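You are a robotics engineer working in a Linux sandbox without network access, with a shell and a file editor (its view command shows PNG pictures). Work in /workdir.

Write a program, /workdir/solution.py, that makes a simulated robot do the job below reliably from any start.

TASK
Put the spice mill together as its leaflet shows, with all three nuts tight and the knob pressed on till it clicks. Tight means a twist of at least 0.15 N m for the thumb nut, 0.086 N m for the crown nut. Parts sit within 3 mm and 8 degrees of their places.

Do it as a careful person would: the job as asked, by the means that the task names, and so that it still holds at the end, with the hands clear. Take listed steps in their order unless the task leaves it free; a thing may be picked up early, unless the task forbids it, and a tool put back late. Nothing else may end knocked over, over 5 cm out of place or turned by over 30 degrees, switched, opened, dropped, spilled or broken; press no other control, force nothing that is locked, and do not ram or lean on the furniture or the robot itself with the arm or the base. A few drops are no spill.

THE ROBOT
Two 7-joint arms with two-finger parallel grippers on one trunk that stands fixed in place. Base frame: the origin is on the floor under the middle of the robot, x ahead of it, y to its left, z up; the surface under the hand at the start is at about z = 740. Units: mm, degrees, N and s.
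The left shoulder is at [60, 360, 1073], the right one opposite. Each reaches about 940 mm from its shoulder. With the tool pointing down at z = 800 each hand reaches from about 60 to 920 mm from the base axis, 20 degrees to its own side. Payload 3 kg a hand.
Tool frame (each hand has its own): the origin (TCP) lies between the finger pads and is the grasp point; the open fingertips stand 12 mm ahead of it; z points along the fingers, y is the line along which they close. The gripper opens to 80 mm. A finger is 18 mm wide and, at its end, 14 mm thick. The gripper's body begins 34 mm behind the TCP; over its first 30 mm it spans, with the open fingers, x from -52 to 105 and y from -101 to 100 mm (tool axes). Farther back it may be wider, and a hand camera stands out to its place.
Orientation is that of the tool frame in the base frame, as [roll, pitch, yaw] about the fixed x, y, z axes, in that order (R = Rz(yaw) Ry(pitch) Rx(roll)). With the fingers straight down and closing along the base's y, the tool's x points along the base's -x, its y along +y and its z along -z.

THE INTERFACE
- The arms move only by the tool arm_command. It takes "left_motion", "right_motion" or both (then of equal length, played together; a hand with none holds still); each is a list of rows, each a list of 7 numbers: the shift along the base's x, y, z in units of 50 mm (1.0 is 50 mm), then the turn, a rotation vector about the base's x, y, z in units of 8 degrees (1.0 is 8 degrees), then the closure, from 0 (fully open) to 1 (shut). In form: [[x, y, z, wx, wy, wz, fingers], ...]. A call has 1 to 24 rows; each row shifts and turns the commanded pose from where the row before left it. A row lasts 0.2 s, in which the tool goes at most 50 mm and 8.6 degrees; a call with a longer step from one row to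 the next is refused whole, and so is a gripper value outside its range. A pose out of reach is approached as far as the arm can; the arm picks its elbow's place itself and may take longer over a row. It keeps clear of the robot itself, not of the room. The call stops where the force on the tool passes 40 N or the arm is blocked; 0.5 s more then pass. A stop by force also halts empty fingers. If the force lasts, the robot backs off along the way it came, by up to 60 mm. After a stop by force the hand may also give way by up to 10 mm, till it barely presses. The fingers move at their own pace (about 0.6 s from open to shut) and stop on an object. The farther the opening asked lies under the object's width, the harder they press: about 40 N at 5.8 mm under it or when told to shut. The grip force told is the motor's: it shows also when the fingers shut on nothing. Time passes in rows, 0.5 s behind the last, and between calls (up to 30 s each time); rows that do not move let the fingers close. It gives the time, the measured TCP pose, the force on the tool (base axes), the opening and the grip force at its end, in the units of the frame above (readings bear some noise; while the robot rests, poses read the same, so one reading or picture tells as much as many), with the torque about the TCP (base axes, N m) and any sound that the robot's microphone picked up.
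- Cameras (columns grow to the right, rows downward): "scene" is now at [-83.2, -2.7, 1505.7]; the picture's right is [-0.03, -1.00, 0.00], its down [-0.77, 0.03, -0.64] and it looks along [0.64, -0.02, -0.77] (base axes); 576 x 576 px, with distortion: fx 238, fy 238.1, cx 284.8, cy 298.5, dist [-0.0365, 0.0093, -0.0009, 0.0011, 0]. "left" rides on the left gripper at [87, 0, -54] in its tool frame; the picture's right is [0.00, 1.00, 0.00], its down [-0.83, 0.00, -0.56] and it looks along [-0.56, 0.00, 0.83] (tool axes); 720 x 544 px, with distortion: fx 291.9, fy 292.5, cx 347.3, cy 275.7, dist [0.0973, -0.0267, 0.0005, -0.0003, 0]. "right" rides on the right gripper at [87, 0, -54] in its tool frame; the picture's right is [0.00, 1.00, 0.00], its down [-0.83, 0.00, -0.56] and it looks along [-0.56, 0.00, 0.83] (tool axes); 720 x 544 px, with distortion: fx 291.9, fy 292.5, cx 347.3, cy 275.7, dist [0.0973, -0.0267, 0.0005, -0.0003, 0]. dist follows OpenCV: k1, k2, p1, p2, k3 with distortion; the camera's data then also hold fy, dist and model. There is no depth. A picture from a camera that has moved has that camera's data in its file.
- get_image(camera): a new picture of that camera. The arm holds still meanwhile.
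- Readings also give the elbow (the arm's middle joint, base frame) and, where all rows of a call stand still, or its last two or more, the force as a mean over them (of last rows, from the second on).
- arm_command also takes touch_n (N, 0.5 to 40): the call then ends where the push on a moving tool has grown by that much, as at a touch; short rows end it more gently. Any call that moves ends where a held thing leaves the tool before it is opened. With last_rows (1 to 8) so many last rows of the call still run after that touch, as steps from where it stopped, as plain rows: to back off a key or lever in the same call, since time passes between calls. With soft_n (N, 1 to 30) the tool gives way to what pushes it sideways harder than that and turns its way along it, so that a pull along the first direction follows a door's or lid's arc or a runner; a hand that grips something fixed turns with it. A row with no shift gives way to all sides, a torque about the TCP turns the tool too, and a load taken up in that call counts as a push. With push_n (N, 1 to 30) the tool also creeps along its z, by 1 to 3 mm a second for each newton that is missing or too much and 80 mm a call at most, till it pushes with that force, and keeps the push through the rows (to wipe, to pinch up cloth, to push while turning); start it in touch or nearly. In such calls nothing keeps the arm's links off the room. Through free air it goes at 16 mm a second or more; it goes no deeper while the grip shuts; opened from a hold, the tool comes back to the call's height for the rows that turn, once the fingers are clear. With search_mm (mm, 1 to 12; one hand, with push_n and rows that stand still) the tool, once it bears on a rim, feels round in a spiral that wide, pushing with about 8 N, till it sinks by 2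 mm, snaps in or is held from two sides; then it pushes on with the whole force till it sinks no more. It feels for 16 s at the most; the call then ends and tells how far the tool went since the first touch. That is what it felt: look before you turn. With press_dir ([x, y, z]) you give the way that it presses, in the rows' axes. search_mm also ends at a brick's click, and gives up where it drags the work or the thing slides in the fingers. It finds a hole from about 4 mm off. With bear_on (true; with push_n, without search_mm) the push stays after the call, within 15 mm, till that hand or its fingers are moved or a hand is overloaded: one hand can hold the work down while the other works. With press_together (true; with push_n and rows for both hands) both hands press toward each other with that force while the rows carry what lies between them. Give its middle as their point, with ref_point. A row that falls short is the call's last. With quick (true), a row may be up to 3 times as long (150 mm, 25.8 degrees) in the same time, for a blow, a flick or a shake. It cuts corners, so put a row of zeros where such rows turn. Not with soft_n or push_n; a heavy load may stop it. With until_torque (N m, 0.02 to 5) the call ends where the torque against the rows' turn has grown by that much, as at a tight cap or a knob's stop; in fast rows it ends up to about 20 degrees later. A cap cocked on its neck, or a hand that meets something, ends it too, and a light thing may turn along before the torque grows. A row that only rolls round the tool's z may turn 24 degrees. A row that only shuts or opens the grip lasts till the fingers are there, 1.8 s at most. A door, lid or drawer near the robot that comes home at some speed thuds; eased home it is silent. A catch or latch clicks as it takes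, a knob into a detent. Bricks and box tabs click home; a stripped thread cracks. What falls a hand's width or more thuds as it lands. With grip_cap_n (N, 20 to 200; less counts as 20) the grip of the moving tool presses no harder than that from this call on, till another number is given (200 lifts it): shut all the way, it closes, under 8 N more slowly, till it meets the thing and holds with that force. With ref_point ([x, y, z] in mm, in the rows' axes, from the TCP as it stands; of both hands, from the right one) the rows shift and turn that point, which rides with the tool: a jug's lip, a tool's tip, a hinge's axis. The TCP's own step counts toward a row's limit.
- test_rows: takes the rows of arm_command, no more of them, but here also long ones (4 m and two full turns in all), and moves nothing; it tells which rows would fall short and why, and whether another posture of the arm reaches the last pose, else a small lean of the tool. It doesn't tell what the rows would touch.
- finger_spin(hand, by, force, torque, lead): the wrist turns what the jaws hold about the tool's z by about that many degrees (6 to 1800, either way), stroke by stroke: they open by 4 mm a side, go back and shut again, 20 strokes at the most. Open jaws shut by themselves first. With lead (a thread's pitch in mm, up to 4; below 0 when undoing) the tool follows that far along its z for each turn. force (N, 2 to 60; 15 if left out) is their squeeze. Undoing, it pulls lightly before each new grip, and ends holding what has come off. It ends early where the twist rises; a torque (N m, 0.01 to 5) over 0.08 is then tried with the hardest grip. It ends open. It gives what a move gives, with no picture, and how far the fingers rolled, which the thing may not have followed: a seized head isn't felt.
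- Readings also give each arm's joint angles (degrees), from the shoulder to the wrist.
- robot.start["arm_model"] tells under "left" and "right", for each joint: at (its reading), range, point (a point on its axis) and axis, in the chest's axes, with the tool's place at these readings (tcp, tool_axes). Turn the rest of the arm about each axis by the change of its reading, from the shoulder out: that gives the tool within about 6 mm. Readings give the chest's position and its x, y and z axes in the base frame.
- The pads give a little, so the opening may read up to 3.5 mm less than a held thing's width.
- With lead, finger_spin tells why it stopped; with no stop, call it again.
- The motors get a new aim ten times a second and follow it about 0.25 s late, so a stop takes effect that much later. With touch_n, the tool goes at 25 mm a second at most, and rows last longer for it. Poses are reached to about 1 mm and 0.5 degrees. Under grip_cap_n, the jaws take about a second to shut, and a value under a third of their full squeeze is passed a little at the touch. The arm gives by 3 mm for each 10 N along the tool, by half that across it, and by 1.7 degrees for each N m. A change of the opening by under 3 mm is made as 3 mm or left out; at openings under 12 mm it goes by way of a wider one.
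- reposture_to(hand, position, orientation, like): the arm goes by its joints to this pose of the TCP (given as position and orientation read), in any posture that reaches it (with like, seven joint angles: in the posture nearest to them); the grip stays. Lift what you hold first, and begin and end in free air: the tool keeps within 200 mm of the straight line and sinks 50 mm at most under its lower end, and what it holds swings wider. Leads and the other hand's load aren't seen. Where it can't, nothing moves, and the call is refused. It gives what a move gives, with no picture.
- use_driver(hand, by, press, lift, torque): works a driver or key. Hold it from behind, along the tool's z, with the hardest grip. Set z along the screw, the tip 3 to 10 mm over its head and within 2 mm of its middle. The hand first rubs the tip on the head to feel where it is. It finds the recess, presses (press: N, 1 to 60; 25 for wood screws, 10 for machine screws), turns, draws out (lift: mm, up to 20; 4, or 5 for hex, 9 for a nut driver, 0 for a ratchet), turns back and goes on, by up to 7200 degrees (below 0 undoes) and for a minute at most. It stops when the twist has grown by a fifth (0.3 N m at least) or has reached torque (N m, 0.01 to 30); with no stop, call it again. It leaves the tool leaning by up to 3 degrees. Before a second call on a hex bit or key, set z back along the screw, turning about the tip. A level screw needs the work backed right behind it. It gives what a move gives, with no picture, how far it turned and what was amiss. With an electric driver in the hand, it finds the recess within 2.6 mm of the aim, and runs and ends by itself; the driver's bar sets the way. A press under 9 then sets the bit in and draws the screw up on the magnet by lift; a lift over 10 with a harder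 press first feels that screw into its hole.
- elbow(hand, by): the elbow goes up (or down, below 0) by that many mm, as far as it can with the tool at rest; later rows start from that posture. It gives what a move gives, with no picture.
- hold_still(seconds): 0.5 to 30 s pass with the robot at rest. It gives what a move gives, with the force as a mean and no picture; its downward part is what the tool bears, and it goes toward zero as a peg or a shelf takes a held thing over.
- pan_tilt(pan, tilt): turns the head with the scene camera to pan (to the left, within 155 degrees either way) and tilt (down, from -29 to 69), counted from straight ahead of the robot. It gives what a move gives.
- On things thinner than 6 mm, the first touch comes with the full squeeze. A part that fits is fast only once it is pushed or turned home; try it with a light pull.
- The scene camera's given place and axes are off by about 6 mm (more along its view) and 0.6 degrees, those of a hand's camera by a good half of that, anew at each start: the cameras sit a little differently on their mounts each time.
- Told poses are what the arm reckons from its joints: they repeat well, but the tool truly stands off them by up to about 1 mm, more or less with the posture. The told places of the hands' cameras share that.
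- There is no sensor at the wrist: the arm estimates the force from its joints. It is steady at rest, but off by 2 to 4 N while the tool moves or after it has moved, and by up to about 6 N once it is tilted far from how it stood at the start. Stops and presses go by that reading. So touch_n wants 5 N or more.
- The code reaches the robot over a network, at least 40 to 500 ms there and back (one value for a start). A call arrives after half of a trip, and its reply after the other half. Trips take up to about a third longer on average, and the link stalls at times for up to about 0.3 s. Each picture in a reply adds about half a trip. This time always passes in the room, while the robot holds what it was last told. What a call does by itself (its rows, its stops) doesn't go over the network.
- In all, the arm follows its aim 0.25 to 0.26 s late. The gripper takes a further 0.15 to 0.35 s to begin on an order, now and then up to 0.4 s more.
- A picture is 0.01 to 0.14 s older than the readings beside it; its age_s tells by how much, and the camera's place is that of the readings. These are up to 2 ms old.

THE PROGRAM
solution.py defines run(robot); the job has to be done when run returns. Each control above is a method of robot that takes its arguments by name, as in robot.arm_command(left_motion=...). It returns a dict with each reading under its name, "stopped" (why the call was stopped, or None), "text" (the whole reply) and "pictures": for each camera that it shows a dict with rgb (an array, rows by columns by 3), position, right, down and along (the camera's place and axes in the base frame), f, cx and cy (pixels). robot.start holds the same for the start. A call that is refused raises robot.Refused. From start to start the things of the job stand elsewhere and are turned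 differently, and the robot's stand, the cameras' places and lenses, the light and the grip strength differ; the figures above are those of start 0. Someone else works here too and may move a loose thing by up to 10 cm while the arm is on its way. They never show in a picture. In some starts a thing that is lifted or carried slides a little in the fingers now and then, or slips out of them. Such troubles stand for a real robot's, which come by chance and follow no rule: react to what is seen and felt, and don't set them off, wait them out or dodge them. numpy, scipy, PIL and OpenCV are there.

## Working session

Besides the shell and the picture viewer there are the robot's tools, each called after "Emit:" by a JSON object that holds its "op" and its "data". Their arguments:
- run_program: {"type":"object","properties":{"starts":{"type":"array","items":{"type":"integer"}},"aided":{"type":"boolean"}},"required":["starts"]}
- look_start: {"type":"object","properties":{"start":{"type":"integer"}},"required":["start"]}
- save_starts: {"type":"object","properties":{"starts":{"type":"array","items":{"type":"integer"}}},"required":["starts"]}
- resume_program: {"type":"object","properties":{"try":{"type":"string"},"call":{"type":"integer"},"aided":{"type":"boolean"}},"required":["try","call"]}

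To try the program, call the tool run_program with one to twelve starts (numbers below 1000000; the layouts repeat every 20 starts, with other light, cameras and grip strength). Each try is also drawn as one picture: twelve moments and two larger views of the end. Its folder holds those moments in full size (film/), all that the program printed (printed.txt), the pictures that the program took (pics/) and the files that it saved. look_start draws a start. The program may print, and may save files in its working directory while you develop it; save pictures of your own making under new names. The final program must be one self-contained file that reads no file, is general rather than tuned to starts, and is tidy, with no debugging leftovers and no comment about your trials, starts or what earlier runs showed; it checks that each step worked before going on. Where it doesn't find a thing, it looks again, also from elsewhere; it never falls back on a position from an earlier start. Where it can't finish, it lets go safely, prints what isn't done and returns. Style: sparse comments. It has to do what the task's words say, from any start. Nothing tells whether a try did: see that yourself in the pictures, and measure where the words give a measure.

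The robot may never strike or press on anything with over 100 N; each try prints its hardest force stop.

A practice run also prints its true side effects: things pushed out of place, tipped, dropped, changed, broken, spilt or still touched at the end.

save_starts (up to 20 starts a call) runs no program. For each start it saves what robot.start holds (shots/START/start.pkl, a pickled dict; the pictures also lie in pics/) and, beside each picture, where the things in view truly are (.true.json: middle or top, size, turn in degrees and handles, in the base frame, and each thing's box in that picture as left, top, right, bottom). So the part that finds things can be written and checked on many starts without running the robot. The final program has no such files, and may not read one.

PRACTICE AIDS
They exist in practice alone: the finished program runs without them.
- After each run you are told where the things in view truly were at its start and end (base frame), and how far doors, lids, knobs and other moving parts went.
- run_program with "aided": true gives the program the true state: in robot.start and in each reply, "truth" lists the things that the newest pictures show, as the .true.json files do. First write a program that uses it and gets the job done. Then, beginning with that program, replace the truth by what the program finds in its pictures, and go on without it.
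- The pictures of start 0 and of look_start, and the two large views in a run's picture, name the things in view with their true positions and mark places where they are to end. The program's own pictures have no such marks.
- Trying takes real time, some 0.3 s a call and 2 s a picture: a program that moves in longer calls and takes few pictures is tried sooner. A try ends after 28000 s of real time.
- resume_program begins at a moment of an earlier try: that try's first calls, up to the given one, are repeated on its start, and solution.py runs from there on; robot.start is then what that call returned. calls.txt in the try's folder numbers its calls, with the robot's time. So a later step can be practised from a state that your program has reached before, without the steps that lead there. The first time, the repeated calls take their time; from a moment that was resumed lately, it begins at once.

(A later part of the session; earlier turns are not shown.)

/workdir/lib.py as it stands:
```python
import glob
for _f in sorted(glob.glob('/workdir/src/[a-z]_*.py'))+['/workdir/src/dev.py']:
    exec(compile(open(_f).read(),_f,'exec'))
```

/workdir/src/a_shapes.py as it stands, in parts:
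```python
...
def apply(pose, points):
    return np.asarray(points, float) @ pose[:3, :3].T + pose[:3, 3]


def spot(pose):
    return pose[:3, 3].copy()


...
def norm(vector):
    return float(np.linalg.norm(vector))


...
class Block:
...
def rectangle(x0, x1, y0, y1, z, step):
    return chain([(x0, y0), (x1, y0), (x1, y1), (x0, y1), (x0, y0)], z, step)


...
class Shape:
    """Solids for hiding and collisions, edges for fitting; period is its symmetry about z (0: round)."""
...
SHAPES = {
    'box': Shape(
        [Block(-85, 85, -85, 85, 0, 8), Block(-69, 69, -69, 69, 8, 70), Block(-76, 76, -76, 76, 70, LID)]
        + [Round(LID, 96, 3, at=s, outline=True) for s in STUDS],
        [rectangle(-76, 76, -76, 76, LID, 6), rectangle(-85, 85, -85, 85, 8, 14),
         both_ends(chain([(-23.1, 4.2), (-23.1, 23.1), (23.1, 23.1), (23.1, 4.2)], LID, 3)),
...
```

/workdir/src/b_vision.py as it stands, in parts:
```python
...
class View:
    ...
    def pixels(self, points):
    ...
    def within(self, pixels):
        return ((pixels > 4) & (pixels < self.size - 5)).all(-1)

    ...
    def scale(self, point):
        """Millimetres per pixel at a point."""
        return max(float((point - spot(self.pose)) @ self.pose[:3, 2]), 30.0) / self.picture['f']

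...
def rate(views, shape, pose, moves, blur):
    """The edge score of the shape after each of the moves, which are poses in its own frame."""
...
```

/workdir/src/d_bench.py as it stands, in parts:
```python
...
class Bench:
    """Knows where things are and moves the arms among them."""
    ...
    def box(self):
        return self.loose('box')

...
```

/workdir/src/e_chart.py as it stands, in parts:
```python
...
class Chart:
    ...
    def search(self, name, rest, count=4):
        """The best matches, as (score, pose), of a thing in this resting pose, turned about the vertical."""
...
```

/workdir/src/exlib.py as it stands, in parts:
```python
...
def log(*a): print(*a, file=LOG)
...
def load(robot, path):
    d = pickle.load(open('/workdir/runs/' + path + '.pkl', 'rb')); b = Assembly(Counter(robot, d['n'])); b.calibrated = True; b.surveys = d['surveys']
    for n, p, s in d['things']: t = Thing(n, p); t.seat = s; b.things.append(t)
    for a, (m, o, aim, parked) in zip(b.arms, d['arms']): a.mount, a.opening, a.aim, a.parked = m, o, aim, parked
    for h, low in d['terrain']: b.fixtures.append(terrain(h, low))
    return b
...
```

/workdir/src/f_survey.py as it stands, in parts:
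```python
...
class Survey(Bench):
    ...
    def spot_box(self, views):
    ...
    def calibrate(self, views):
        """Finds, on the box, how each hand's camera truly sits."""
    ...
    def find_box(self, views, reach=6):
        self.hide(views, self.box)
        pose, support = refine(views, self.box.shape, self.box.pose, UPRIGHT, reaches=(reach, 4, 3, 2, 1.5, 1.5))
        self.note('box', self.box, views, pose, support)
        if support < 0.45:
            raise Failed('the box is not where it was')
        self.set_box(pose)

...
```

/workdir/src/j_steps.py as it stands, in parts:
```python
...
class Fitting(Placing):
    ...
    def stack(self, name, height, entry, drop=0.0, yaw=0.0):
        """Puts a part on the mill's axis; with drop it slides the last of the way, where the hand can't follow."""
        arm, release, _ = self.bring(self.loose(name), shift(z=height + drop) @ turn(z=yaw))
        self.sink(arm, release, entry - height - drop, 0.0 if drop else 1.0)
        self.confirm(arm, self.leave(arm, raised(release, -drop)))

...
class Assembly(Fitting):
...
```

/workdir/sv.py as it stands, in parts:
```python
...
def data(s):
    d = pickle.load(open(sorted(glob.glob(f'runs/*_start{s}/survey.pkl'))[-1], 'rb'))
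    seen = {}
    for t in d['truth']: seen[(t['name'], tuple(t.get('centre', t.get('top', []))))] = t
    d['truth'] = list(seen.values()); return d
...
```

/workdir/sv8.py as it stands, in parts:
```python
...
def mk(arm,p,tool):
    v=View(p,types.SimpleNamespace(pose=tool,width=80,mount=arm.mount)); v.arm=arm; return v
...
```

```bash
cd /workdir && cat > lg.sh <<'E'
#!/bin/bash
# lg.sh RUN PATTERN [grep options]
r=$1; p=$2; shift; shift
grep -v -E "spotted|stroke|state \|" runs/$r/log.txt | sed -E 's/ r=\[[^]]*\]//; s/tilt 0.0[01]//; s/  +/ /g; s/; the commanded pose is now the measured one//; s/\(the readings are from after the stop\)//; s/stopped in row ([0-9]+) \([a-z]+ hand\): the force on the tool changed by as much?/TOUCH/; s/ \| t=[0-9.]+//' | awk -v a=${A:-0} -v b=${B:-9999} '{if (match($0,/ c[0-9]+ /)) c=substr($0,RSTART+2,RLENGTH-3)+0; if (c>=a && c<=b) print}' | grep -E "$@" "$p" | cut -c1-${W:-165}
E
A=85 B=165 ./lg.sh 028_start8 . ; A=230 B=285 ./lg.sh 028_start8 .; echo; A=150 B=220 ./lg.sh 028_start12 .
```

```text
#8 c93 found drawer [381.65 -90.17 -0.21 yaw -93.25 ] d=[-0.21 -0.45 0.21] s=0.66 ERR [-0.9 -1.2 -0.5] true yaw -93.0 tilt 0
#9 c99 held drawer [384.29 -90.00 -1.83 yaw -93.10 tilt 0.19] d=[ 2.63 0.07 -1.62] s=0.66 ERR [ 1.7 0.1 -2. ] true yaw -93.0 tilt 0
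#10 c104 box box [648.18 54.29 -0.68 yaw -87.01 ] d=[-0.66 -0.51 0.08] s=0.90 ERR [ 0.2 -0.7 -0.7] true yaw -87.0 tilt 0
#11 c104 held drawer [481.91 59.05 182.10 yaw -157.05 tilt 0.71] d=[-0.15 -0.76 -0.12] s=0.62 ERR [-13.4 -20.4 -0.7] true yaw -87.0 tilt 0
#12 c104 held drawer [473.81 45.06 182.30 yaw -87.04 tilt 0.50] d=[ 0.97 -0.43 -0.79] s=0.67 ERR [ 0.1 -0.1 -0.6] true yaw -87.0 tilt 0
 c104 SLID right p=[487.7 46.2 210. ] F=[-0.8 -1.3 -1.4] w=58.0 
#13 c113 box box [648.43 55.08 -0.38 yaw -86.77 ] d=[0.25 0.79 0.3 ] s=0.94 ERR [-0.6 0.1 -0.4] true yaw -87.0 tilt 0
 c115 drawer started False 3.2 0.93 right p=[492.5 47.3 36.5] F=[ 0. -0.5 -1.7] w=58.0 TOUCH 
#14 c121 box box [651.34 54.12 -0.59 yaw -86.87 ] d=[-0.29 -1.03 -0.23] s=0.91 ERR [-0.7 -0.9 -0.6] true yaw -87.0 tilt 0
#15 c121 held drawer [483.58 61.41 182.67 yaw -156.66 tilt 0.34] d=[-0.03 -0.03 -0.34] s=0.13 ERR [-13.4 -19.3 -14.8] true yaw -87.0 tilt 35
#16 c121 held drawer [475.62 45.06 183.58 yaw -86.89 tilt 2.52] d=[ 1.61 0.05 -0.24] s=0.16 ERR [ -0.8 -1.2 -12.1] true yaw -87.0 tilt 35
 c121 SLID right p=[490.7 46.5 209.8] F=[ 0.3 -2. -1.7] w=58.0 
#17 c127 box box [651.56 54.94 -0.56 yaw -86.65 ] d=[0.23 0.82 0.03] s=0.92 ERR [-0.4 -0.1 -0.6] true yaw -87.0 tilt 0
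 c129 drawer started False 7.2 0.91 right p=[496.5 47.1 36.3] F=[-2. 0.4 -1.4] w=58.0 TOUCH 
#18 c135 box box [658.38 54.52 -0.79 yaw -86.59 ] d=[-0.43 -0.67 -0.22] s=0.88 ERR [-0.6 -0.5 -0.8] true yaw -86.0 tilt 0
#19 c135 held drawer [493.43 61.11 181.95 yaw -156.06 tilt 0.58] d=[ 0.86 -1.87 -1.45] s=0.17 ERR [-13.3 -19.2 -13. ] true yaw -86.0 tilt 37
#20 c135 held drawer [480.61 44.25 182.53 yaw -86.62 tilt 0.50] d=[-0.98 -0.18 -0. ] s=0.20 ERR [ -4.8 -1.7 -13. ] true yaw -86.0 tilt 37
#21 c144 box box [658.77 55.34 -0.41 yaw -86.35 ] d=[0.4 0.82 0.38] s=0.91 ERR [-0.2 0.3 -0.4] true yaw -86.0 tilt 0
 c146 drawer started False 0.1 0.89 right p=[502.9 46.7 33. ] F=[-0.1 -0.3 -1.1] w=58.0 TOUCH 
#22 c152 box box [660.06 54.63 -0.75 yaw -86.65 ] d=[ 1.28 -0.59 -0.25] s=0.90 ERR [ 0.1 -0.4 -0.7] true yaw -86.0 tilt 0
#23 c152 held drawer [491.20 63.68 184.54 yaw -156.14 tilt 1.07] d=[-0.43 0.72 0.87] s=0.16 ERR [-15.5 -15.4 -9.1] true yaw -86.0 tilt 31
#24 c152 held drawer [480.10 43.68 183.84 yaw -86.55 tilt 0.17] d=[-1.3 -0.27 0.51] s=0.21 ERR [ -5.5 -1.2 -10.3] true yaw -86.0 tilt 31
 c152 SLID right p=[500.1 46.1 207.3] F=[ 0.5 0.1 -1. ] w=58.0 
#25 c161 box box [663.60 55.39 -0.63 yaw -86.20 ] d=[3.54 0.76 0.12] s=0.87 ERR [-0.4 0.4 -0.6] true yaw -86.0 tilt 0
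 c163 drawer started False 0.8 0.89 right p=[506.4 45.8 35.2] F=[ 1.3 2.4 -0.2] w=58.0 TOUCH 
#35 c241 box box [666.21 55.43 -1.13 yaw -86.29 ] d=[ 0.01 0.01 -0.02] s=0.76 ERR [ 0.2 0.4 -1.1] true yaw -86.0 tilt 0
#36 c245 found drawer [411.61 -91.44 -0.26 yaw -92.46 ] d=[-0.1 -0.64 -0.41] s=0.70 ERR [-0.9 -1. -0.5] true yaw -93.0 tilt 0
#37 c255 held drawer [412.86 -91.65 -1.31 yaw -92.49 tilt 0.39] d=[ 1.25 -0.28 -1.05] s=0.60 ERR [ 0.2 -0.2 -1.3] true yaw -92.0 tilt 0
#38 c260 box box [666.20 55.16 -0.65 yaw -86.40 ] d=[-0.02 -0.27 0.48] s=0.91 ERR [ 0.2 0.2 -0.6] true yaw -86.0 tilt 0
#39 c260 held drawer [500.19 56.59 183.73 yaw -156.15 tilt 0.82] d=[ 0.33 -1.26 -0.66] s=0.68 ERR [-12.6 -20.6 -0. ] true yaw -86.0 tilt 0
#40 c260 held drawer [492.06 42.48 182.93 yaw -86.56 tilt 0.56] d=[ 1.59 -0.33 -0.98] s=0.67 ERR [ 0.3 -0.4 -1. ] true yaw -86.0 tilt 0
#41 c265 box box [666.12 56.38 -0.62 yaw -86.18 ] d=[-0.08 1.22 0.03] s=0.90 ERR [ 0.1 1.4 -0.6] true yaw -86.0 tilt 0
 c267 drawer started False 5.4 0.89 right p=[512.7 45.5 36.6] F=[ 1.6 -0.5 -1. ] w=58.0 TOUCH 
#42 c273 box box [671.11 55.70 -0.45 yaw -86.24 ] d=[-0.4 -0.61 0.06] s=0.91 ERR [-0.9 -0.3 -0.5] true yaw -86.0 tilt 0
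#43 c273 held drawer [504.38 58.07 183.39 yaw -155.59 tilt 0.22] d=[ 0.38 -0.66 -0.91] s=0.17 ERR [-12. -20.3 -13.9] true yaw -85.0 tilt 33
#44 c273 held drawer [492.85 43.36 183.77 yaw -85.78 tilt 1.02] d=[-1.94 -0.07 -0.15] s=0.14 ERR [ -2.4 -0.1 -14.1] true yaw -85.0 tilt 33
#45 c280 box box [671.48 56.24 -0.27 yaw -86.00 ] d=[0.37 0.53 0.18] s=0.91 ERR [-0.5 0.2 -0.3] true yaw -86.0 tilt 0
 c282 drawer started False 2.7 0.89 right p=[514.8 45.4 39.4] F=[0.2 0.6 0.6] w=58.0 TOUCH 

#11 c160 box box [593.99 -119.11 0.13 yaw -93.99 ] d=[ 0.03 0.04 -0.04] s=0.68 ERR [-0. -0.1 0.1] true yaw -94.0 tilt 0
#12 c164 found drawer [507.92 41.79 -0.73 yaw 89.72 ] d=[ 0.82 -2.4 0.24] s=0.42 ERR [-0.6 -1. -1. ] true yaw 90.0 tilt 0
#13 c174 held drawer [507.45 41.61 -1.64 yaw 89.53 tilt 0.73] d=[-0.47 -0.04 -0.91] s=0.41 ERR [-0.8 -0.1 -1.4] true yaw 89.0 tilt 0
#14 c179 box box [594.51 -118.53 0.86 yaw -93.91 ] d=[0.52 0.58 0.73] s=0.66 ERR [0.5 0.5 0.9] true yaw -94.0 tilt 0
#15 c179 held drawer [425.06 -120.89 182.87 yaw -23.89 tilt 1.55] d=[-0.2 0.5 -0.45] s=0.43 ERR [-11.8 20.1 -0.4] true yaw -94.0 tilt 0
#16 c179 held drawer [416.80 -106.81 183.29 yaw -94.06 tilt 0.08] d=[ 0.59 -0.05 0.32] s=0.38 ERR [ 1.2 -0.3 -1. ] true yaw -94.0 tilt 0
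#17 c185 box box [593.65 -118.29 -0.14 yaw -93.86 ] d=[-0.86 0.23 -1. ] s=0.75 ERR [-0.4 0.7 -0.1] true yaw -94.0 tilt 0
 c187 drawer started False 5.2 0.75 left p=[ 442.2 -108.6 39.2] F=[0.7 0.3 0.1] w=58.0 TOUCH 
#18 c193 box box [599.92 -119.60 0.12 yaw -93.70 ] d=[ 1.11 -0.82 0.51] s=0.65 ERR [0.9 0.4 0.1] true yaw -94.0 tilt 0
#19 c193 held drawer [430.69 -119.76 182.79 yaw -24.39 tilt 0.89] d=[ 0.06 0.89 -0.38] s=0.34 ERR [-10.8 21.3 -0.9] true yaw -94.0 tilt 2
#20 c193 held drawer [422.77 -106.25 182.69 yaw -93.78 tilt 1.67] d=[ 1.02 0.19 -0.26] s=0.40 ERR [ 1.6 0.4 -0.5] true yaw -94.0 tilt 2
#21 c201 box box [599.01 -118.70 -0.33 yaw -93.82 ] d=[-0.9 0.9 -0.45] s=0.72 ERR [ 0. 1.3 -0.3] true yaw -94.0 tilt 0
 c203 drawer started False 7.7 0.75 left p=[ 450.8 -110.7 39.2] F=[ 0. 1.1 -0.5] w=58.0 TOUCH 
#22 c209 box box [607.60 -120.33 0.35 yaw -93.58 ] d=[ 0.88 -0.88 0.75] s=0.59 ERR [0.6 0.7 0.3] true yaw -94.0 tilt 0
#23 c209 held drawer [438.96 -120.46 183.48 yaw -24.22 tilt 0.27] d=[ 0.19 0.3 -0.89] s=0.31 ERR [-11.5 19.8 -2.6] true yaw -94.0 tilt 4
#24 c209 held drawer [431.49 -106.02 183.08 yaw -94.04 tilt 1.87] d=[ 1.14 0.07 -0.86] s=0.31 ERR [ 1.2 -0.5 -2. ] true yaw -94.0 tilt 4
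#25 c214 box box [606.62 -119.51 -0.36 yaw -93.84 ] d=[-0.98 0.82 -0.7 ] s=0.73 ERR [-0.4 1.5 -0.4] true yaw -94.0 tilt 0
 c216 drawer started False 5.7 0.75 left p=[ 455.6 -110.4 37.9] F=[-0.9 2.1 0. ] w=58.0 TOUCH 
```

```bash
cd /workdir && cat sv.py | head -20; cat > slot.py <<'E'
from sv8 import *
out=[]
for s in (20,21,26):
    d=data(s); b=Assembly(R); A={a.side:a for a in b.arms}
    Bench.note=lambda *a,**k:None
    views=[mk(A[sd],p,t) for sd,p,t in d['survey']]; b.spot_box(views); views+=[mk(A[sd],p,t) for sd,p,t in d['calib']]; b.calibrate(views); b.find_box(views[-8:],10)
    P=b.box.pose; c=apply(P,(0,-69,29)); n=-P[:3,1]
    vs=sorted([v for v in views if v.within(v.pixels(c[None]))[0]],key=lambda v:-((spot(v.pose)-c)@n)/norm(spot(v.pose)-c)/v.scale(c))[:1]
    for v in vs:
        xs=np.arange(-42,42,.2); zs=np.arange(60,-2,-.2); G=np.stack(np.meshgrid(xs,zs),-1); pts=apply(P,np.stack([G[...,0],0*G[...,0]-69,G[...,1]],-1))
        im=cv2.remap(np.ascontiguousarray(v.picture['rgb'][...,::-1]),v.pixels(pts).astype(np.float32),None,cv2.INTER_CUBIC); im=np.clip((im/255.)**.55*280,0,255).astype(np.uint8)
        for x in (-30.3,30.3):
            for z in (10,48): cv2.drawMarker(im,(int((x+42)*5),int((60-z)*5)),(255,255,0),cv2.MARKER_CROSS,14)
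        out.append(im)
cv2.imwrite('pics/slot.png',np.hstack(out))
E
/usr/bin/time -v python3 slot.py 2>&1 | grep -E "Maximum res|Error|Elapsed"; ls pics/slot.png
```

```text
from lib import *
import glob
def data(s):
    d = pickle.load(open(sorted(glob.glob(f'runs/*_start{s}/survey.pkl'))[-1], 'rb'))
    seen = {}
    for t in d['truth']: seen[(t['name'], tuple(t.get('centre', t.get('top', []))))] = t
    d['truth'] = list(seen.values()); return d
def ortho(v, z=0, step=1.5):
    xs = np.arange(1050, 230, -step); ys = np.arange(600, -600, -step)
    g = np.stack([*np.meshgrid(xs, ys, indexing='ij'), np.full((len(xs), len(ys)), TABLE + z)], -1)
    px = v.pixels(g); return cv2.remap(v.picture['rgb'], px.astype(np.float32), None, cv2.INTER_LINEAR)
if __name__ == '__main__':
    d = data(24); ims = []
    for side, p, tool in d['survey']: ims.append(p['rgb'][::-1, ::-1, ::-1])
    cv2.imwrite('pics/sv.png', sheet(ims[:2] + ims[4:6], 2))ls: cannot access 'pics/slot.png': No such file or directory
```

```bash
cd /workdir && echo "import resource; print(resource.getrusage(0).ru_maxrss/1e3,'MB')" >> slot.py; python3 slot.py
```

```text
397.416 MB
```

View /workdir/pics/slot.png

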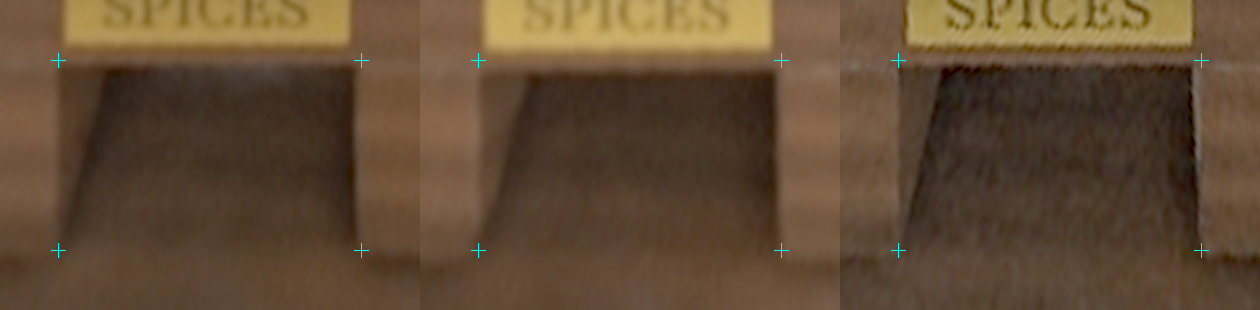

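```bash
cd /workdir && python3 - <<'E'
from sv8 import *
import json,glob
for f in glob.glob('shots/1/pics/*.true.json')[:1]:
    d=json.load(open(f)); print([ (t['name'],t.get('size')) for t in (d if isinstance(d,list) else d['things'])])
tot={}
for s in (20,21,26,24):
    d=data(s); b=Assembly(R); A={a.side:a for a in b.arms}
    Bench.note=lambda *a,**k:None
    views=[mk(A[sd],p,t) for sd,p,t in d['survey']]; b.spot_box(views); views+=[mk(A[sd],p,t) for sd,p,t in d['calib']]; b.calibrate(views); b.find_box(views[-8:],10)
    P=b.box.pose; B=SHAPES['box']
    for tag,aa in (('plate',(82,83,84,85,86)),('foot',(68,69,70,71))):
      for a in aa:
        for z in (7,8,9,10,11,12):
            sh=Shape([Block(-a,a,-a,a,0,z),Block(-68,68,-68,68,8,70),Block(-76,76,-76,76,70,78)],[rectangle(-a,a,-a,a,z,5)])
            tot[tag,a,z]=tot.get((tag,a,z),0)+rate(views,sh,P,[np.eye(4)],0.5)[0]
for tag,aa in (('plate',(82,83,84,85,86)),('foot',(68,69,70,71))):
    for a in aa: print(tag,a,[round(tot[tag,a,z],2) for z in (7,8,9,10,11,12)])
E
```

```text
[('spice mill box', [170.0, 170.0, 96.0]), ('mill drawer', [64.0, 129.0, 40.0]), ('mill spindle', [15.0, 15.0, 104.0]), ('cone burr', [30.0, 30.0, 20.0]), ('ring burr', [56.0, 45.0, 16.0]), ('brass spacer', [16.0, 16.0, 20.0]), ('mill hopper', [147.0, 147.0, 42.0]), ('nylon washer', [22.0, 22.0, 5.0]), ('copper collar', [38.0, 38.0, 8.0]), ('mill crank', [92.0, 18.0, 20.0]), ('thumb nut', [25.0, 25.0, 14.0]), ('thumb nut', [25.0, 25.0, 14.0]), ('crown nut', [23.0, 23.0, 19.0]), ('crank knob', [26.0, 26.0, 34.0]), ('spindle block', [60.0, 60.0, 22.0]), ('spice mill leaflet', [420.0, 193.0, 265.0])]
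plate 82 [np.float64(1.11), np.float64(1.07), np.float64(1.01), np.float64(0.96), np.float64(0.91), np.float64(0.87)]
plate 83 [np.float64(1.34), np.float64(1.35), np.float64(1.34), np.float64(1.31), np.float64(1.26), np.float64(1.19)]
plate 84 [np.float64(1.44), np.float64(1.49), np.float64(1.52), np.float64(1.53), np.float64(1.5), np.float64(1.44)]
plate 85 [np.float64(1.58), np.float64(1.62), np.float64(1.64), np.float64(1.64), np.float64(1.6), np.float64(1.53)]
plate 86 [np.float64(1.55), np.float64(1.53), np.float64(1.53), np.float64(1.51), np.float64(1.49), np.float64(1.46)]
foot 68 [np.float64(1.54), np.float64(1.57), np.float64(1.52), np.float64(1.41), np.float64(1.26), np.float64(1.1)]
foot 69 [np.float64(1.53), np.float64(1.61), np.float64(1.67), np.float64(1.66), np.float64(1.59), np.float64(1.44)]
foot 70 [np.float64(1.42), np.float64(1.49), np.float64(1.58), np.float64(1.68), np.float64(1.72), np.float64(1.7)]
foot 71 [np.float64(1.14), np.float64(1.2), np.float64(1.27), np.float64(1.38), np.float64(1.51), np.float64(1.62)]
```

```bash
cd /workdir && A=160 B=180 ./lg.sh 028_start7 .; echo; A=220 B=850 ./lg.sh 028_start7 "held|found|SLID|sink|TROUB|square|crank" | cut -c1-140
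```

```text
#8 c164 box box [682.39 -5.25 -0.12 yaw -82.61 ] d=[ 0.19 -1.3 0.01] s=0.93 ERR [ 0.4 -1.2 -0.1] true yaw -82.0 tilt 0
 c164 carry cone to [379.7 40. ] pitch 0 left p=[552.2 36.8 179.6] F=[ 0.3 -1.2 -0.3] w=39.9 
#9 c168 found cone [451.53 7.83 0.05 yaw 0.00 ] d=[ 0.18 -0.41 0.05] s=0.90 ERR [-0.2 -1.2 0. ] true yaw 62.0 tilt 0
#10 c178 held cone [450.93 9.15 0.89 yaw 0.00 tilt 0.12] d=[-0.47 1.36 0.84] s=0.81 ERR [0.2 0.1 0.9] true yaw 62.0 tilt 0

#14 c225 found drawer [489.56 -152.66 0.17 yaw 30.68 ] d=[ 0.88 -0.53 0.07] s=0.68 ERR [-0.6 -0.1 -0.1] true yaw 31.0 tilt 0
#15 c235 held drawer [489.74 -154.80 0.95 yaw 30.48 tilt 1.88] d=[ 0.79 -1.78 0.78] s=0.50 ERR [ 0.4 -0.7 -0.5] true yaw 30.0 tilt 0
#17 c240 held drawer [517.55 -40.71 183.09 yaw -12.47 tilt 0.15] d=[-0.7 -0.07 0.4 ] s=0.67 ERR [-16.7 16.9 -0.2] true yaw -82.0 tilt 0
#18 c240 held drawer [506.62 -27.69 182.86 yaw -82.57 tilt 0.40] d=[-0.5 0.24 0.07] s=0.68 ERR [-0. -0.1 -0.6] true yaw -82.0 tilt 0
#24 c278 found spindle [746.40 182.24 7.42 yaw 70.76 ] d=[ 0.22 -0.07 0.76] s=0.85 ERR [ 0.4 -0.8 0.9] true yaw -109.0 tilt 0
#25 c288 held spindle [746.01 181.99 7.66 yaw 70.77 tilt 0.33] d=[-0.4 -0.27 0.24] s=0.74 ERR [ 0.1 -0.3 1.2] true yaw -109.0 tilt 0
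#27 c293 held spindle [681.62 -3.11 183.02 yaw 27.17 tilt 0.33] d=[0.04 0.19 0.2 ] s=0.88 ERR [ 0.3 -0. 0.5] true yaw -83.0 tilt 1
#28 c293 held spindle [681.80 -2.66 183.55 yaw 96.87 tilt 0.83] d=[ 0.16 -0.03 0.53] s=0.83 ERR [ 0.2 -0.1 1. ] true yaw -83.0 tilt 1
 c300 sink 0.8 left p=[683.6 -5.4 124. ] F=[ 1. -0.4 1.6] w=9.1 TOUCH 
#30 c309 found cone [379.95 40.25 0.07 yaw -0.00 ] d=[-0.16 -0.38 -0.37] s=0.88 ERR [ 0.3 -0.8 0.1] true yaw 72.0 tilt 0
#31 c319 held cone [379.66 41.21 0.78 yaw 0.00 tilt 0.08] d=[-0.3 0.95 0.7 ] s=0.68 ERR [-0. 0.2 0.8] true yaw 72.0 tilt 0
#33 c324 held cone [682.82 -3.26 184.20 yaw -32.70 tilt 0.43] d=[0.29 1.56 1.33] s=0.78 ERR [1.1 1.5 0.2] true yaw 109.0 tilt 0
#34 c324 held cone [681.38 -4.74 184.39 yaw 37.10 tilt 0.33] d=[-1.02 0.82 0.32] s=0.76 ERR [-0.3 0.4 0.4] true yaw 109.0 tilt 0
 c331 sink -0.4 left p=[682.3 -5.7 120. ] F=[-0.5 -1. 0. ] w=28.5 
#36 c340 found ring [535.22 318.31 -0.18 yaw 80.50 ] d=[ 0.44 0.1 -0.18] s=0.89 ERR [ 0.2 -0.7 -0.2] true yaw -100.0 tilt 0
#37 c350 held ring [535.89 318.10 -0.26 yaw 81.40 ] d=[ 0.52 -0.4 -0.08] s=0.95 ERR [ 0.9 -0.9 -0.3] true yaw -100.0 tilt 0
#39 c355 held ring [681.15 -5.56 183.36 yaw 26.36 tilt 0.14] d=[-0.43 -0.02 0.24] s=0.88 ERR [ 0.2 -0.6 -0.6] true yaw -83.0 tilt 0
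#40 c355 held ring [682.29 -5.91 183.19 yaw 96.06 tilt 0.29] d=[ 0.41 -0.41 -0.33] s=0.93 ERR [ 1.3 -0.9 -0.8] true yaw -83.0 tilt 0
 c362 sink -0.5 left p=[682.9 -5.5 118.7] F=[ 0.3 -2.5 0.4] w=44.5 
#42 c371 found spacer [424.10 104.17 -0.48 yaw -0.00 ] d=[-0.02 -0.07 -1.04] s=0.78 ERR [ 0.1 -0.8 -0.5] true yaw 73.0 tilt 0
#43 c381 held spacer [424.63 103.36 -0.73 yaw 0.02 tilt 2.10] d=[ 0.36 -0.91 -0.25] s=0.93 ERR [ 0.8 -2. -0.7] true yaw 73.0 tilt 0
#45 c386 held spacer [680.55 -4.73 182.88 yaw -47.58 tilt 2.46] d=[-0.25 0.37 -0.05] s=0.74 ERR [-0.5 -0.1 -1.1] true yaw 88.0 tilt 0
#46 c386 held spacer [681.51 -5.23 183.40 yaw 22.42 tilt 2.43] d=[-0.01 -0.41 -0.02] s=0.92 ERR [ 0.8 -0.5 -0.6] true yaw 88.0 tilt 0
 c390 sink 0.2 left p=[682.6 -5. 119. ] F=[ 1.2 -1.5 0.8] w=14.4 
#48 c399 found hopper [685.17 304.80 -0.02 yaw 0.04 ] d=[0.03 0.25 0.28] s=0.83 ERR [ 0.2 -0.2 -0. ] true yaw -135.0 tilt 0
#49 c409 held hopper [685.48 304.35 -0.15 yaw -0.06 tilt 0.21] d=[ 0.32 0.39 -0.14] s=0.62 ERR [ 0.4 -0.7 -0.2] true yaw -135.0 tilt 0
 c410 EVENT stopped in row 3 (left hand): the held thing left the tool ['stops so far: 2, the hardest at 40 N']
!!! TROUBLE pick:1173 < fetch:1282 < bring:1469 < stack:1520 < <lambda>:1805 < work:1825 the hopper could not be lifted
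#51 c454 found hopper [688.23 287.01 -0.28 yaw -0.35 ] d=[-0.11 -0.04 0.33] s=0.84 ERR [ 0.2 -1. -0.3] true yaw -135.0 tilt 0
#52 c464 held hopper [689.02 287.24 -0.20 yaw -0.34 tilt 0.25] d=[ 0.79 -0.11 0.08] s=0.65 ERR [ 0.9 -0.8 -0.2] true yaw -135.0 tilt 0
#54 c469 held hopper [683.52 -4.85 183.57 yaw -17.34 tilt 0.86] d=[ 0.5 -0.38 0.45] s=0.62 ERR [ 0.2 -0.8 0.6] true yaw -83.0 tilt 0
#55 c469 held hopper [683.95 -3.98 183.32 yaw 52.42 tilt 0.44] d=[0.77 0.29 0.3 ] s=0.65 ERR [ 0.8 -0.1 0.3] true yaw -83.0 tilt 0
 c476 sink 0.2 left p=[683. -4.8 121.7] F=[ 1.7 -2. 0.3] w=20.5 
#57 c486 found thumb nut [623.63 -357.55 0.35 yaw 0.00 ] d=[0.47 0.17 0.29] s=0.81 ERR [0. 0.4 0.3] true yaw 67.0 tilt 0
#58 c494 held thumb nut [623.34 -357.24 0.95 yaw -0.01 tilt 1.54] d=[-0.26 0.25 0.6 ] s=0.66 ERR [-0.5 -0.3 1. ] true yaw 67.0 tilt 0
#60 c499 held thumb nut [634.07 -69.55 182.51 yaw -47.30 tilt 0.47] d=[ 1.04 -0.01 -0.24] s=0.84 ERR [ 1.4 -0.8 -0.5] true yaw 89.0 tilt 0
#61 c499 held thumb nut [632.98 -69.14 183.54 yaw 22.10 tilt 1.64] d=[-0.04 0.55 0.29] s=0.59 ERR [ 0.2 -0.2 0.5] true yaw 89.0 tilt 0
 c506 sink 8.1 right p=[632.2 -69.7 113.9] F=[ 0.4 -0.7 1.3] w=23.6 TOUCH 
 c507 EVENT stopped in row 3 (right hand): it sank and bears again, or is held from two sides ['the right tool went since the first touch: [
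 c507 search 0.6 right p=[632.9 -69.1 106.4] F=[-0.9 0. 1.2] w=22.4 stopped in row 3 (right hand): it sank and bears again, or is held fro [
 c508 sink 0.6 right p=[632.9 -69.1 106.4] F=[-2. -0.5 5.4] w=22.4 
#64 c612 found thumb nut [486.77 75.86 -0.11 yaw 0.00 ] d=[-0.06 -0.37 0.61] s=0.74 ERR [ 0.1 -1.1 -0.1] true yaw -81.0 tilt 0
#65 c619 held thumb nut [485.32 78.19 1.42 yaw 0.00 tilt 0.50] d=[-1.57 2.25 1.53] s=0.65 ERR [-1.3 2.2 1.4] true yaw -81.0 tilt 0
#67 c624 held thumb nut [732.26 61.04 182.45 yaw 1.91 tilt 1.48] d=[-0.06 -0.25 0.06] s=0.53 ERR [ 0.5 0.2 -1.5] true yaw -149.0 tilt 0
#68 c624 held thumb nut [733.52 62.87 184.60 yaw -67.90 tilt 0.83] d=[1.17 1.69 1.31] s=0.60 ERR [1.7 1.6 0.6] true yaw -149.0 tilt 0
 c631 sink 0.6 left p=[732.4 59.2 106.2] F=[-0.9 -2.3 0.6] w=22.4 TOUCH 
#71 c731 found washer [544.91 210.43 -0.33 yaw 0.00 ] d=[-0.1 -0.59 0.3 ] s=0.98 ERR [-0.1 -0.6 0.2] true yaw 50.0 tilt 0
#72 c736 held washer [545.18 209.64 -0.35 yaw -0.00 tilt 0.71] d=[ 0.4 -0.66 -0.02] s=0.92 ERR [ 0.2 -1.4 -0.8] true yaw 50.0 tilt 0
#74 c741 held washer [681.39 -5.73 182.14 yaw -47.80 tilt 1.04] d=[-0.09 0.07 0.46] s=0.82 ERR [-0.6 -0.8 -1.4] true yaw 73.0 tilt 0
#75 c741 held washer [683.46 -5.80 182.43 yaw 22.30 tilt 0.29] d=[ 1.33 -0.85 -0.24] s=0.60 ERR [ 1.5 -0.8 -1.1] true yaw 73.0 tilt 0
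 c744 sink 0.2 left p=[681.6 -4.6 132.2] F=[-0.2 -1.9 1.4] w=20.5 
#77 c753 found collar [361.70 149.82 -0.11 yaw 0.00 ] d=[ 0.21 -1.08 -0.41] s=0.89 ERR [-0.3 -0.2 -0.1] true yaw 158.0 tilt 0
#78 c763 held collar [361.99 149.70 -0.05 yaw 0.00 tilt 0.33] d=[ 0.09 -0.24 0.06] s=0.93 ERR [ 0. -0.3 -0. ] true yaw 158.0 tilt 0
#80 c768 held collar [681.77 -2.63 183.74 yaw -47.70 tilt 0.60] d=[0.2 1.7 2.05] s=0.82 ERR [-0.2 2.3 0.7] true yaw -180.0 tilt 0
#81 c768 held collar [681.89 -5.20 183.07 yaw 22.10 tilt 0.30] d=[ 0.11 -0.16 0.68] s=0.89 ERR [-0.1 -0.2 0.1] true yaw -180.0 tilt 0
 c772 sink -0.1 left p=[682.2 -4.8 137.6] F=[ 0. -1. 2.] w=36.9 TOUCH 
#84 c781 square square [681.10 -5.10 47.57 yaw 85.55 ] d=[-0.46 -0.23 0.38] s=0.64 
#85 c786 found crank [640.54 -133.29 -0.81 yaw -80.16 ] d=[-0.23 1.35 0.29] s=0.88 ERR [-0.3 0.2 -0.8] true yaw -80.0 tilt 0
#86 c796 held crank [640.13 -132.12 -0.77 yaw -80.15 tilt 1.23] d=[-0.61 1.13 0.05] s=0.79 ERR [-0.7 1.2 -1.5] true yaw -80.0 tilt 0
#88 c801 held crank [662.41 -15.88 183.77 yaw -24.11 tilt 0.66] d=[-0.69 -0.38 0.81] s=0.80 ERR [16.2 11.5 0.2] true yaw -94.0 tilt 1
#89 c801 held crank [680.78 -5.49 183.59 yaw -94.29 tilt 0.55] d=[-0.6 -0.57 0.77] s=0.68 ERR [-0.9 0.7 -0.1] true yaw -94.0 tilt 1
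 c801 SLID right p=[680. -23.2 196.2] F=[-0.1 0.3 -1.1] w=17.5 
 c803 sink 7.9 right p=[681. -20.7 152.9] F=[-0.3 -0.2 1.9] w=17.5 TOUCH 
 c805 sink 7.2 right p=[681.2 -20.8 152.1] F=[ 0.4 -2.6 2.9] w=17.5 TOUCH 
 c806 EVENT stopped in row 3 (right hand): it sank and bears again, or is held from two sides ['the right tool went since the first touch: [
 c806 search 0.5 right p=[680.7 -20.8 145.4] F=[-1.9 -0.1 3. ] w=17.5 stopped in row 3 (right hand): it sank and bears again, or is held fro
 c808 sink 0.3 right p=[682.9 -21.2 145.2] F=[-1.3 -1.2 1. ] w=17.5 
#91 c817 crank crank [682.15 -3.12 134.70 yaw -84.79 tilt 8.61] d=[1.14 0.95 2.28] s=0.77 ERR [-0.5 0.9 0.2] true yaw -85.0 tilt 8
=== done 13 the crank call 817 t=1494.6
#92 c821 found crown nut [719.35 -181.77 0.03 yaw -0.00 ] d=[ 0.35 -0.6 -0.3 ] s=0.58 ERR [-0.6 0.2 0.5] true yaw -179.0 tilt 0
#93 c831 held crown nut [720.09 -179.81 -0.42 yaw -0.04 tilt 3.61] d=[ 0.92 1.86 -0.45] s=0.66 ERR [ 0.8 0.7 -0.9] true yaw -179.0 tilt 0
#95 c836 held crown nut [680.70 -2.91 184.29 yaw 16.99 tilt 1.11] d=[-0.32 -0.03 1.06] s=0.55 ERR [-1.2 1.3 0.8] true yaw 128.0 tilt 0
#96 c836 held crown nut [680.66 -3.42 184.53 yaw -52.80 tilt 1.13] d=[-1.09 0.17 1.51] s=0.80 ERR [-1.2 0.6 1. ] true yaw 128.0 tilt 0
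 c836 SLID right p=[681.3 -3.6 198.4] F=[-0.1 0.8 -0.1] w=21.3 
 c843 sink 4.0 right p=[681.9 -4.3 162.7] F=[ 0.8 -0.7 2.1] w=20.5 TOUCH 
 c845 sink 3.8 right p=[681.6 -5. 162.5] F=[-0.7 1.2 0.8] w=20.5 TOUCH 
 c847 sink 3.4 right p=[679.6 -4.7 162.1] F=[ 0. -1.2 1.2] w=20.5 TOUCH 
 c849 sink 3.1 right p=[680. -4.8 161.8] F=[-3.8 -0.3 1.5] w=20.5 TOUCH 
!!! TROUBLE sink:1494 < set_crown_nut:1717 < work:1825 the crown nut does not go down
```

```bash
cd /workdir && cat > slides.py <<'E'
import re,sys,glob,numpy as np
for f in sorted(sum([glob.glob(f'runs/{r}*/log.txt') for r in sys.argv[1:]],[])):
    L=[l for l in open(f) if ' held ' in l and 'ERR' in l]; out=[]
    for i,l in enumerate(L):
        c=l.split()[1]
        if i+1<len(L) and L[i+1].split()[1]==c: continue
        v=lambda k:np.array(re.search(k+r'\[([^]]*)\]',l).group(1).split(),float)
        e=v('d=')-v('ERR '); t=int(l.split()[-1]); n=re.search(r'held ([a-z ]+) \[',l).group(1)
        if np.linalg.norm(e)>2.2 or (2<t<80): out.append(f'{c} {n} {e.round(1)} t{t}')
    print(f.split('/')[1],len(L),'; '.join(o for o in out if 'drawer' not in o))
E
python3 slides.py 027 028 | grep -v " 0 $"; A=150 B=200 ./lg.sh 028_start3 . ; A=255 B=330 ./lg.sh 028_start3 .; grep "spotted spacer" runs/028_start3/log.txt | cut -c1-200
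```

```text
027_start0 47 c539 thumb nut [-0.1  1.2 -2.4] t0; c702 crank [ 1.8 -1.4  0.4] t0
027_start5 2 
028_start1 12 c178 ring [0.6 2.2 0.2] t0
028_start12 21 
028_start3 13 
028_start7 39 
028_start8 55 
#20 c153 seated spindle [645.66 62.88 48.06 yaw 95.66 ] d=[-0.1 0.01 0.09] s=0.71 ERR [ 0.7 -0.1 -0.4] true yaw -68.0 tilt 0
=== done 2 the spindle call 153 t=306.5
#21 c157 found cone [432.90 324.29 0.27 yaw 0.00 ] d=[-0.32 -0.3 0.58] s=0.82 ERR [1.2 0.3 0.3] true yaw 4.0 tilt 0
!!! TROUBLE pick:1165 < fetch:1282 < bring:1469 < stack:1520 < <lambda>:1802 < work:1825 the hand met something at the cone
#22 c197 box box [645.28 62.76 0.21 yaw -84.33 ] d=[-0.72 0.76 0.21] s=0.57 ERR [ 0.3 -0.2 0.2] true yaw -84.0 tilt 0
#34 c255 seated ring [644.12 63.39 69.85 yaw 95.74 ] d=[0.04 0.04 0.55] s=0.78 ERR [-0.9 -0.6 -0.1] true yaw 96.0 tilt 0
=== done 4 the ring burr call 255 t=497.2
#35 c259 found spacer [762.90 -88.91 -0.78 yaw -0.00 ] d=[ 1.12 -0.21 0.02] s=0.71 ERR [-0.1 0.1 -0.8] true yaw 10.0 tilt 0
#36 c265 held spacer [765.19 -88.40 -2.34 yaw 0.00 tilt 2.29] d=[ 2.29 0.67 -1.56] s=0.86 ERR [ 2.6 -0.4 -2.3] true yaw 10.0 tilt 0
 c267 EVENT stopped in row 4 (right hand): the held thing left the tool ['heard: thud']
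!!! TROUBLE travel:742 < two_looks:1135 < look_at_mill:1461 < bring:1471 < stack:1520 < <lambda>:1804 < work:1825 the right hand was stopped on its way: stopped in r
#37 c304 box box [645.19 62.87 0.23 yaw -84.33 ] d=[-0.81 -1.13 0.23] s=0.61 ERR [ 0.2 -0.1 0.2] true yaw -84.0 tilt 0
#38 c308 found spacer [766.77 -158.24 -1.86 yaw 0.00 ] d=[-1.09 3.07 -0.23] s=0.32 ERR [-7.2 4.8 1.1] true yaw 27.0 tilt 90
!!! TROUBLE pick:1157 < fetch:1282 < bring:1469 < stack:1520 < <lambda>:1804 < work:1825 the spacer is not where it was
#1 c35 spotted spacer [761.85 -88.48 -0.83 yaw -0.00 tilt 0.00] d=[-0.15 -0.48 -0.83] r=[ 0.  0. -0.] s=0.78 ERR [-1.2  0.5 -0.8] true yaw 10.0 tilt 0
#23 c197 spotted spacer [761.77 -88.70 -0.81 yaw -0.00 tilt 0.00] d=[-0.23 -0.7  -0.81] r=[ 0.  0. -0.] s=0.76 ERR [-1.2  0.3 -0.8] true yaw 10.0 tilt 0
#38 c304 spotted spacer [767.87 -161.30 -1.63 yaw -0.00 tilt 0.00] d=[-0.13  0.7  -1.63] r=[-0. -0. -0.] s=0.52 ERR [-6.1  1.7  1.4] true yaw 27.0 tilt 90
#40 c343 spotted spacer [767.90 -160.46 -1.58 yaw 0.00 tilt 0.00] d=[-0.1   1.54 -1.58] r=[ 0. -0.  0.] s=0.48 ERR [-6.1  2.5  1.4] true yaw 27.0 tilt 90
#43 c382 spotted spacer [767.77 -162.10 -1.41 yaw 0.00 tilt 0.00] d=[-0.23  1.9  -1.41] r=[-0.  0.  0.] s=0.46 ERR [-6.2  0.9  1.6] true yaw 27.0 tilt 90
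```

```bash
cd /workdir && A=160 B=200 ./lg.sh 028_start1 "ring|sink|TROU"; grep "spotted ring" runs/028_start1/log.txt | cut -c1-200;  grep "spotted thumb" runs/028_start8/log.txt | cut -c1-200; A=160 B=185 ./lg.sh 028_start7 "held|TROU"; grep -A3 "cone did not" runs/028_start7/log.txt | cut -c1-200; sed -n 178,186p runs/028_start7/calls.txt
```

```text
#25 c168 found ring [686.75 184.86 -0.25 yaw 25.08 ] d=[-0.03 -0.3 0.62] s=0.92 ERR [-1.2 -0.1 -0.3] true yaw -155.0 tilt 0
#26 c178 held ring [686.09 186.49 0.06 yaw 25.14 tilt 0.10] d=[-0.26 1.71 0.31] s=0.90 ERR [-0.9 -0.5 0.1] true yaw -117.0 tilt 0
#28 c183 held ring [625.23 41.23 183.75 yaw 12.78 tilt 0.14] d=[0.26 1.92 0.91] s=0.87 ERR [ 1.2 1.2 -0.2] true yaw -60.0 tilt 0
#29 c183 held ring [623.95 40.25 183.82 yaw 83.03 tilt 1.30] d=[-1.89 0.81 1.08] s=0.75 ERR [-0.2 0.3 -0.2] true yaw -60.0 tilt 0
 c190 sink -0.2 left p=[625.5 39.3 118.6] F=[-0.7 -0.1 -0.6] w=44.0 
#30 c195 seated ring [625.59 38.33 72.56 yaw 82.92 ] d=[-0.49 -0.65 2.81] s=0.49 ERR [-0.4 -0.7 -1.4] true yaw -54.0 tilt 11
#32 c199 seated ring [625.50 38.39 73.07 yaw 82.85 ] d=[-0.68 -0.35 3.1 ] s=0.48 ERR [-0.5 -0.6 -0.9] true yaw -54.0 tilt 11
!!! TROUBLE confirm:1516 < stack:1522 < <lambda>:1803 < work:1825 the ring does not sit at its place
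#1 c35 spotted ring [686.78 185.15 -0.88 yaw 24.91 tilt 0.00] d=[ 0.78 -0.85 -0.88] r=[-0.    0.   -2.73] s=0.98 ERR [-1.2  0.2 -0.9] true yaw -155.0 tilt 0
#34 c236 spotted ring [835.97 201.20 0.40 yaw 8.44 tilt 0.00] d=[-2.03 -0.8   0.4 ] r=[-0.   -0.    8.44] s=0.22 ERR [210.  162.2 -73.6] true yaw -54.0 tilt 11
#35 c236 spotted ring [817.94 -68.04 0.23 yaw 102.57 tilt 0.00] d=[-4.06 -0.04  0.23] r=[-0.  0. -8.] s=0.26 ERR [ 191.9 -107.   -73.8] true yaw -54.0 tilt 11
#36 c236 spotted ring [818.09 -22.78 -0.05 yaw 100.99 tilt 0.00] d=[-1.91 -2.78 -0.05] r=[ 0.    0.   -9.57] s=0.26 ERR [192.1 -61.8 -74.1] true yaw -54.0 tilt 11
#37 c236 spotted ring [964.18 234.31 -0.22 yaw 157.75 tilt 0.00] d=[ 0.18 -1.69 -0.22] r=[  0.    -0.   -17.31] s=0.36 ERR [338.2 195.3 -74.2] true yaw -54.0 tilt 11
#39 c270 spotted ring [820.27 -70.68 -0.01 yaw 101.35 tilt 0.00] d=[-3.73  1.32 -0.01] r=[0.   0.   9.21] s=0.23 ERR [ 194.3 -109.7  -74. ] true yaw -54.0 tilt 11
#40 c270 spotted ring [837.45 202.25 0.22 yaw -2.52 tilt 0.00] d=[-0.55  2.25  0.22] r=[ 0.   -0.   -2.52] s=0.24 ERR [211.5 163.3 -73.8] true yaw -54.0 tilt 11
#41 c270 spotted ring [817.31 -20.91 0.29 yaw 100.19 tilt 0.00] d=[-0.69 -2.91  0.29] r=[ 0.   -0.   17.26] s=0.27 ERR [191.3 -59.9 -73.7] true yaw -54.0 tilt 11
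#42 c270 spotted ring [826.82 61.89 0.11 yaw 76.03 tilt 0.00] d=[-1.18 -0.11  0.11] r=[-0.   -0.   20.75] s=0.26 ERR [200.8  22.9 -73.9] true yaw -54.0 tilt 11
#43 c270 spotted ring [822.22 226.87 0.49 yaw 66.92 tilt 0.00] d=[-1.78 -3.13  0.49] r=[  0.    -0.   -16.01] s=0.28 ERR [196.2 187.9 -73.5] true yaw -54.0 tilt 11
#44 c270 spotted ring [817.61 175.92 0.33 yaw 79.84 tilt 0.00] d=[ 1.61 -0.08  0.33] r=[-0.    0.   -3.09] s=0.30 ERR [191.6 136.9 -73.7] true yaw -54.0 tilt 11
#46 c304 spotted ring [837.45 201.19 -0.02 yaw -0.48 tilt 0.00] d=[-0.55  1.19 -0.02] r=[-0.   -0.   -0.48] s=0.23 ERR [211.4 162.2 -74. ] true yaw -54.0 tilt 11
#47 c304 spotted ring [820.52 -71.42 -0.27 yaw 102.04 tilt 0.00] d=[-3.48  0.58 -0.27] r=[ 0.  -0.   9.9] s=0.22 ERR [ 194.5 -110.4  -74.3] true yaw -54.0 tilt 11
#48 c304 spotted ring [1012.49 -141.25 0.22 yaw 10.02 tilt 0.00] d=[0.49 2.75 0.22] r=[ 0.   -0.   10.02] s=0.32 ERR [ 386.5 -180.3  -73.8] true yaw -54.0 tilt 11
#1 c35 spotted thumb nut [650.24 -233.85 -1.13 yaw -0.00 tilt 0.00] d=[ 0.24  0.15 -1.13] r=[-0. -0. -0.] s=0.86 ERR [-0.4  0.2 -1.1] true yaw -178.0 tilt 0
#36 c241 spotted thumb nut [649.91 -234.02 -1.19 yaw 0.00 tilt 0.00] d=[-0.09 -0.02 -1.19] r=[-0. -0.  0.] s=0.92 ERR [-0.7 -0.  -1.2] true yaw -178.0 tilt 0
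#64 c391 spotted thumb nut [650.30 -234.32 -1.10 yaw 0.00 tilt 0.00] d=[ 0.3  -0.32 -1.1 ] r=[-0. -0.  0.] s=0.89 ERR [-0.3 -0.3 -1.1] true yaw -178.0 tilt 0
#10 c178 held cone [450.93 9.15 0.89 yaw 0.00 tilt 0.12] d=[-0.47 1.36 0.84] s=0.81 ERR [0.2 0.1 0.9] true yaw 62.0 tilt 0
#11 c181 held cone [378.95 41.60 45.64 yaw -0.10 tilt 0.19] d=[0.01 0.63 0.5 ] s=0.67 ERR [ 0.2 -0.4 0.6] true yaw 66.0 tilt 0
!!! TROUBLE put_down:1202 < carry:1256 < place_box:1315 < insert_drawer:1609 < work:1825 the cone did not come down level
!!! TROUBLE put_down:1202 < carry:1256 < place_box:1315 < insert_drawer:1609 < work:1825 the cone did not come down level
  c185 state | t=374.0 left p=[380.3  41.   51.4] F=[ 1.1 -0.8 -2.5] w=36.9  
  c185 state | t=374.0 right p=[ 431.3 -439.   279.8] F=[1.7 1.2 0.2] w=79.8  
#12 c220 box box [681.82 -4.71 0.23 yaw -82.51 tilt 0.00] d=[-0.05  0.02  0.04] r=[-0.   -0.   -0.04] s=0.72 ERR [-0.2 -0.7  0.2] true yaw -82.0 tilt 0
178 362.5 s get_image
179 364.0 s arm_command
180 367.3 s arm_command
181 367.5 s get_image
182 370.3 s arm_command
183 371.7 s arm_command
184 372.6 s arm_command
185 374.0 s arm_command
186 375.9 s arm_command
```

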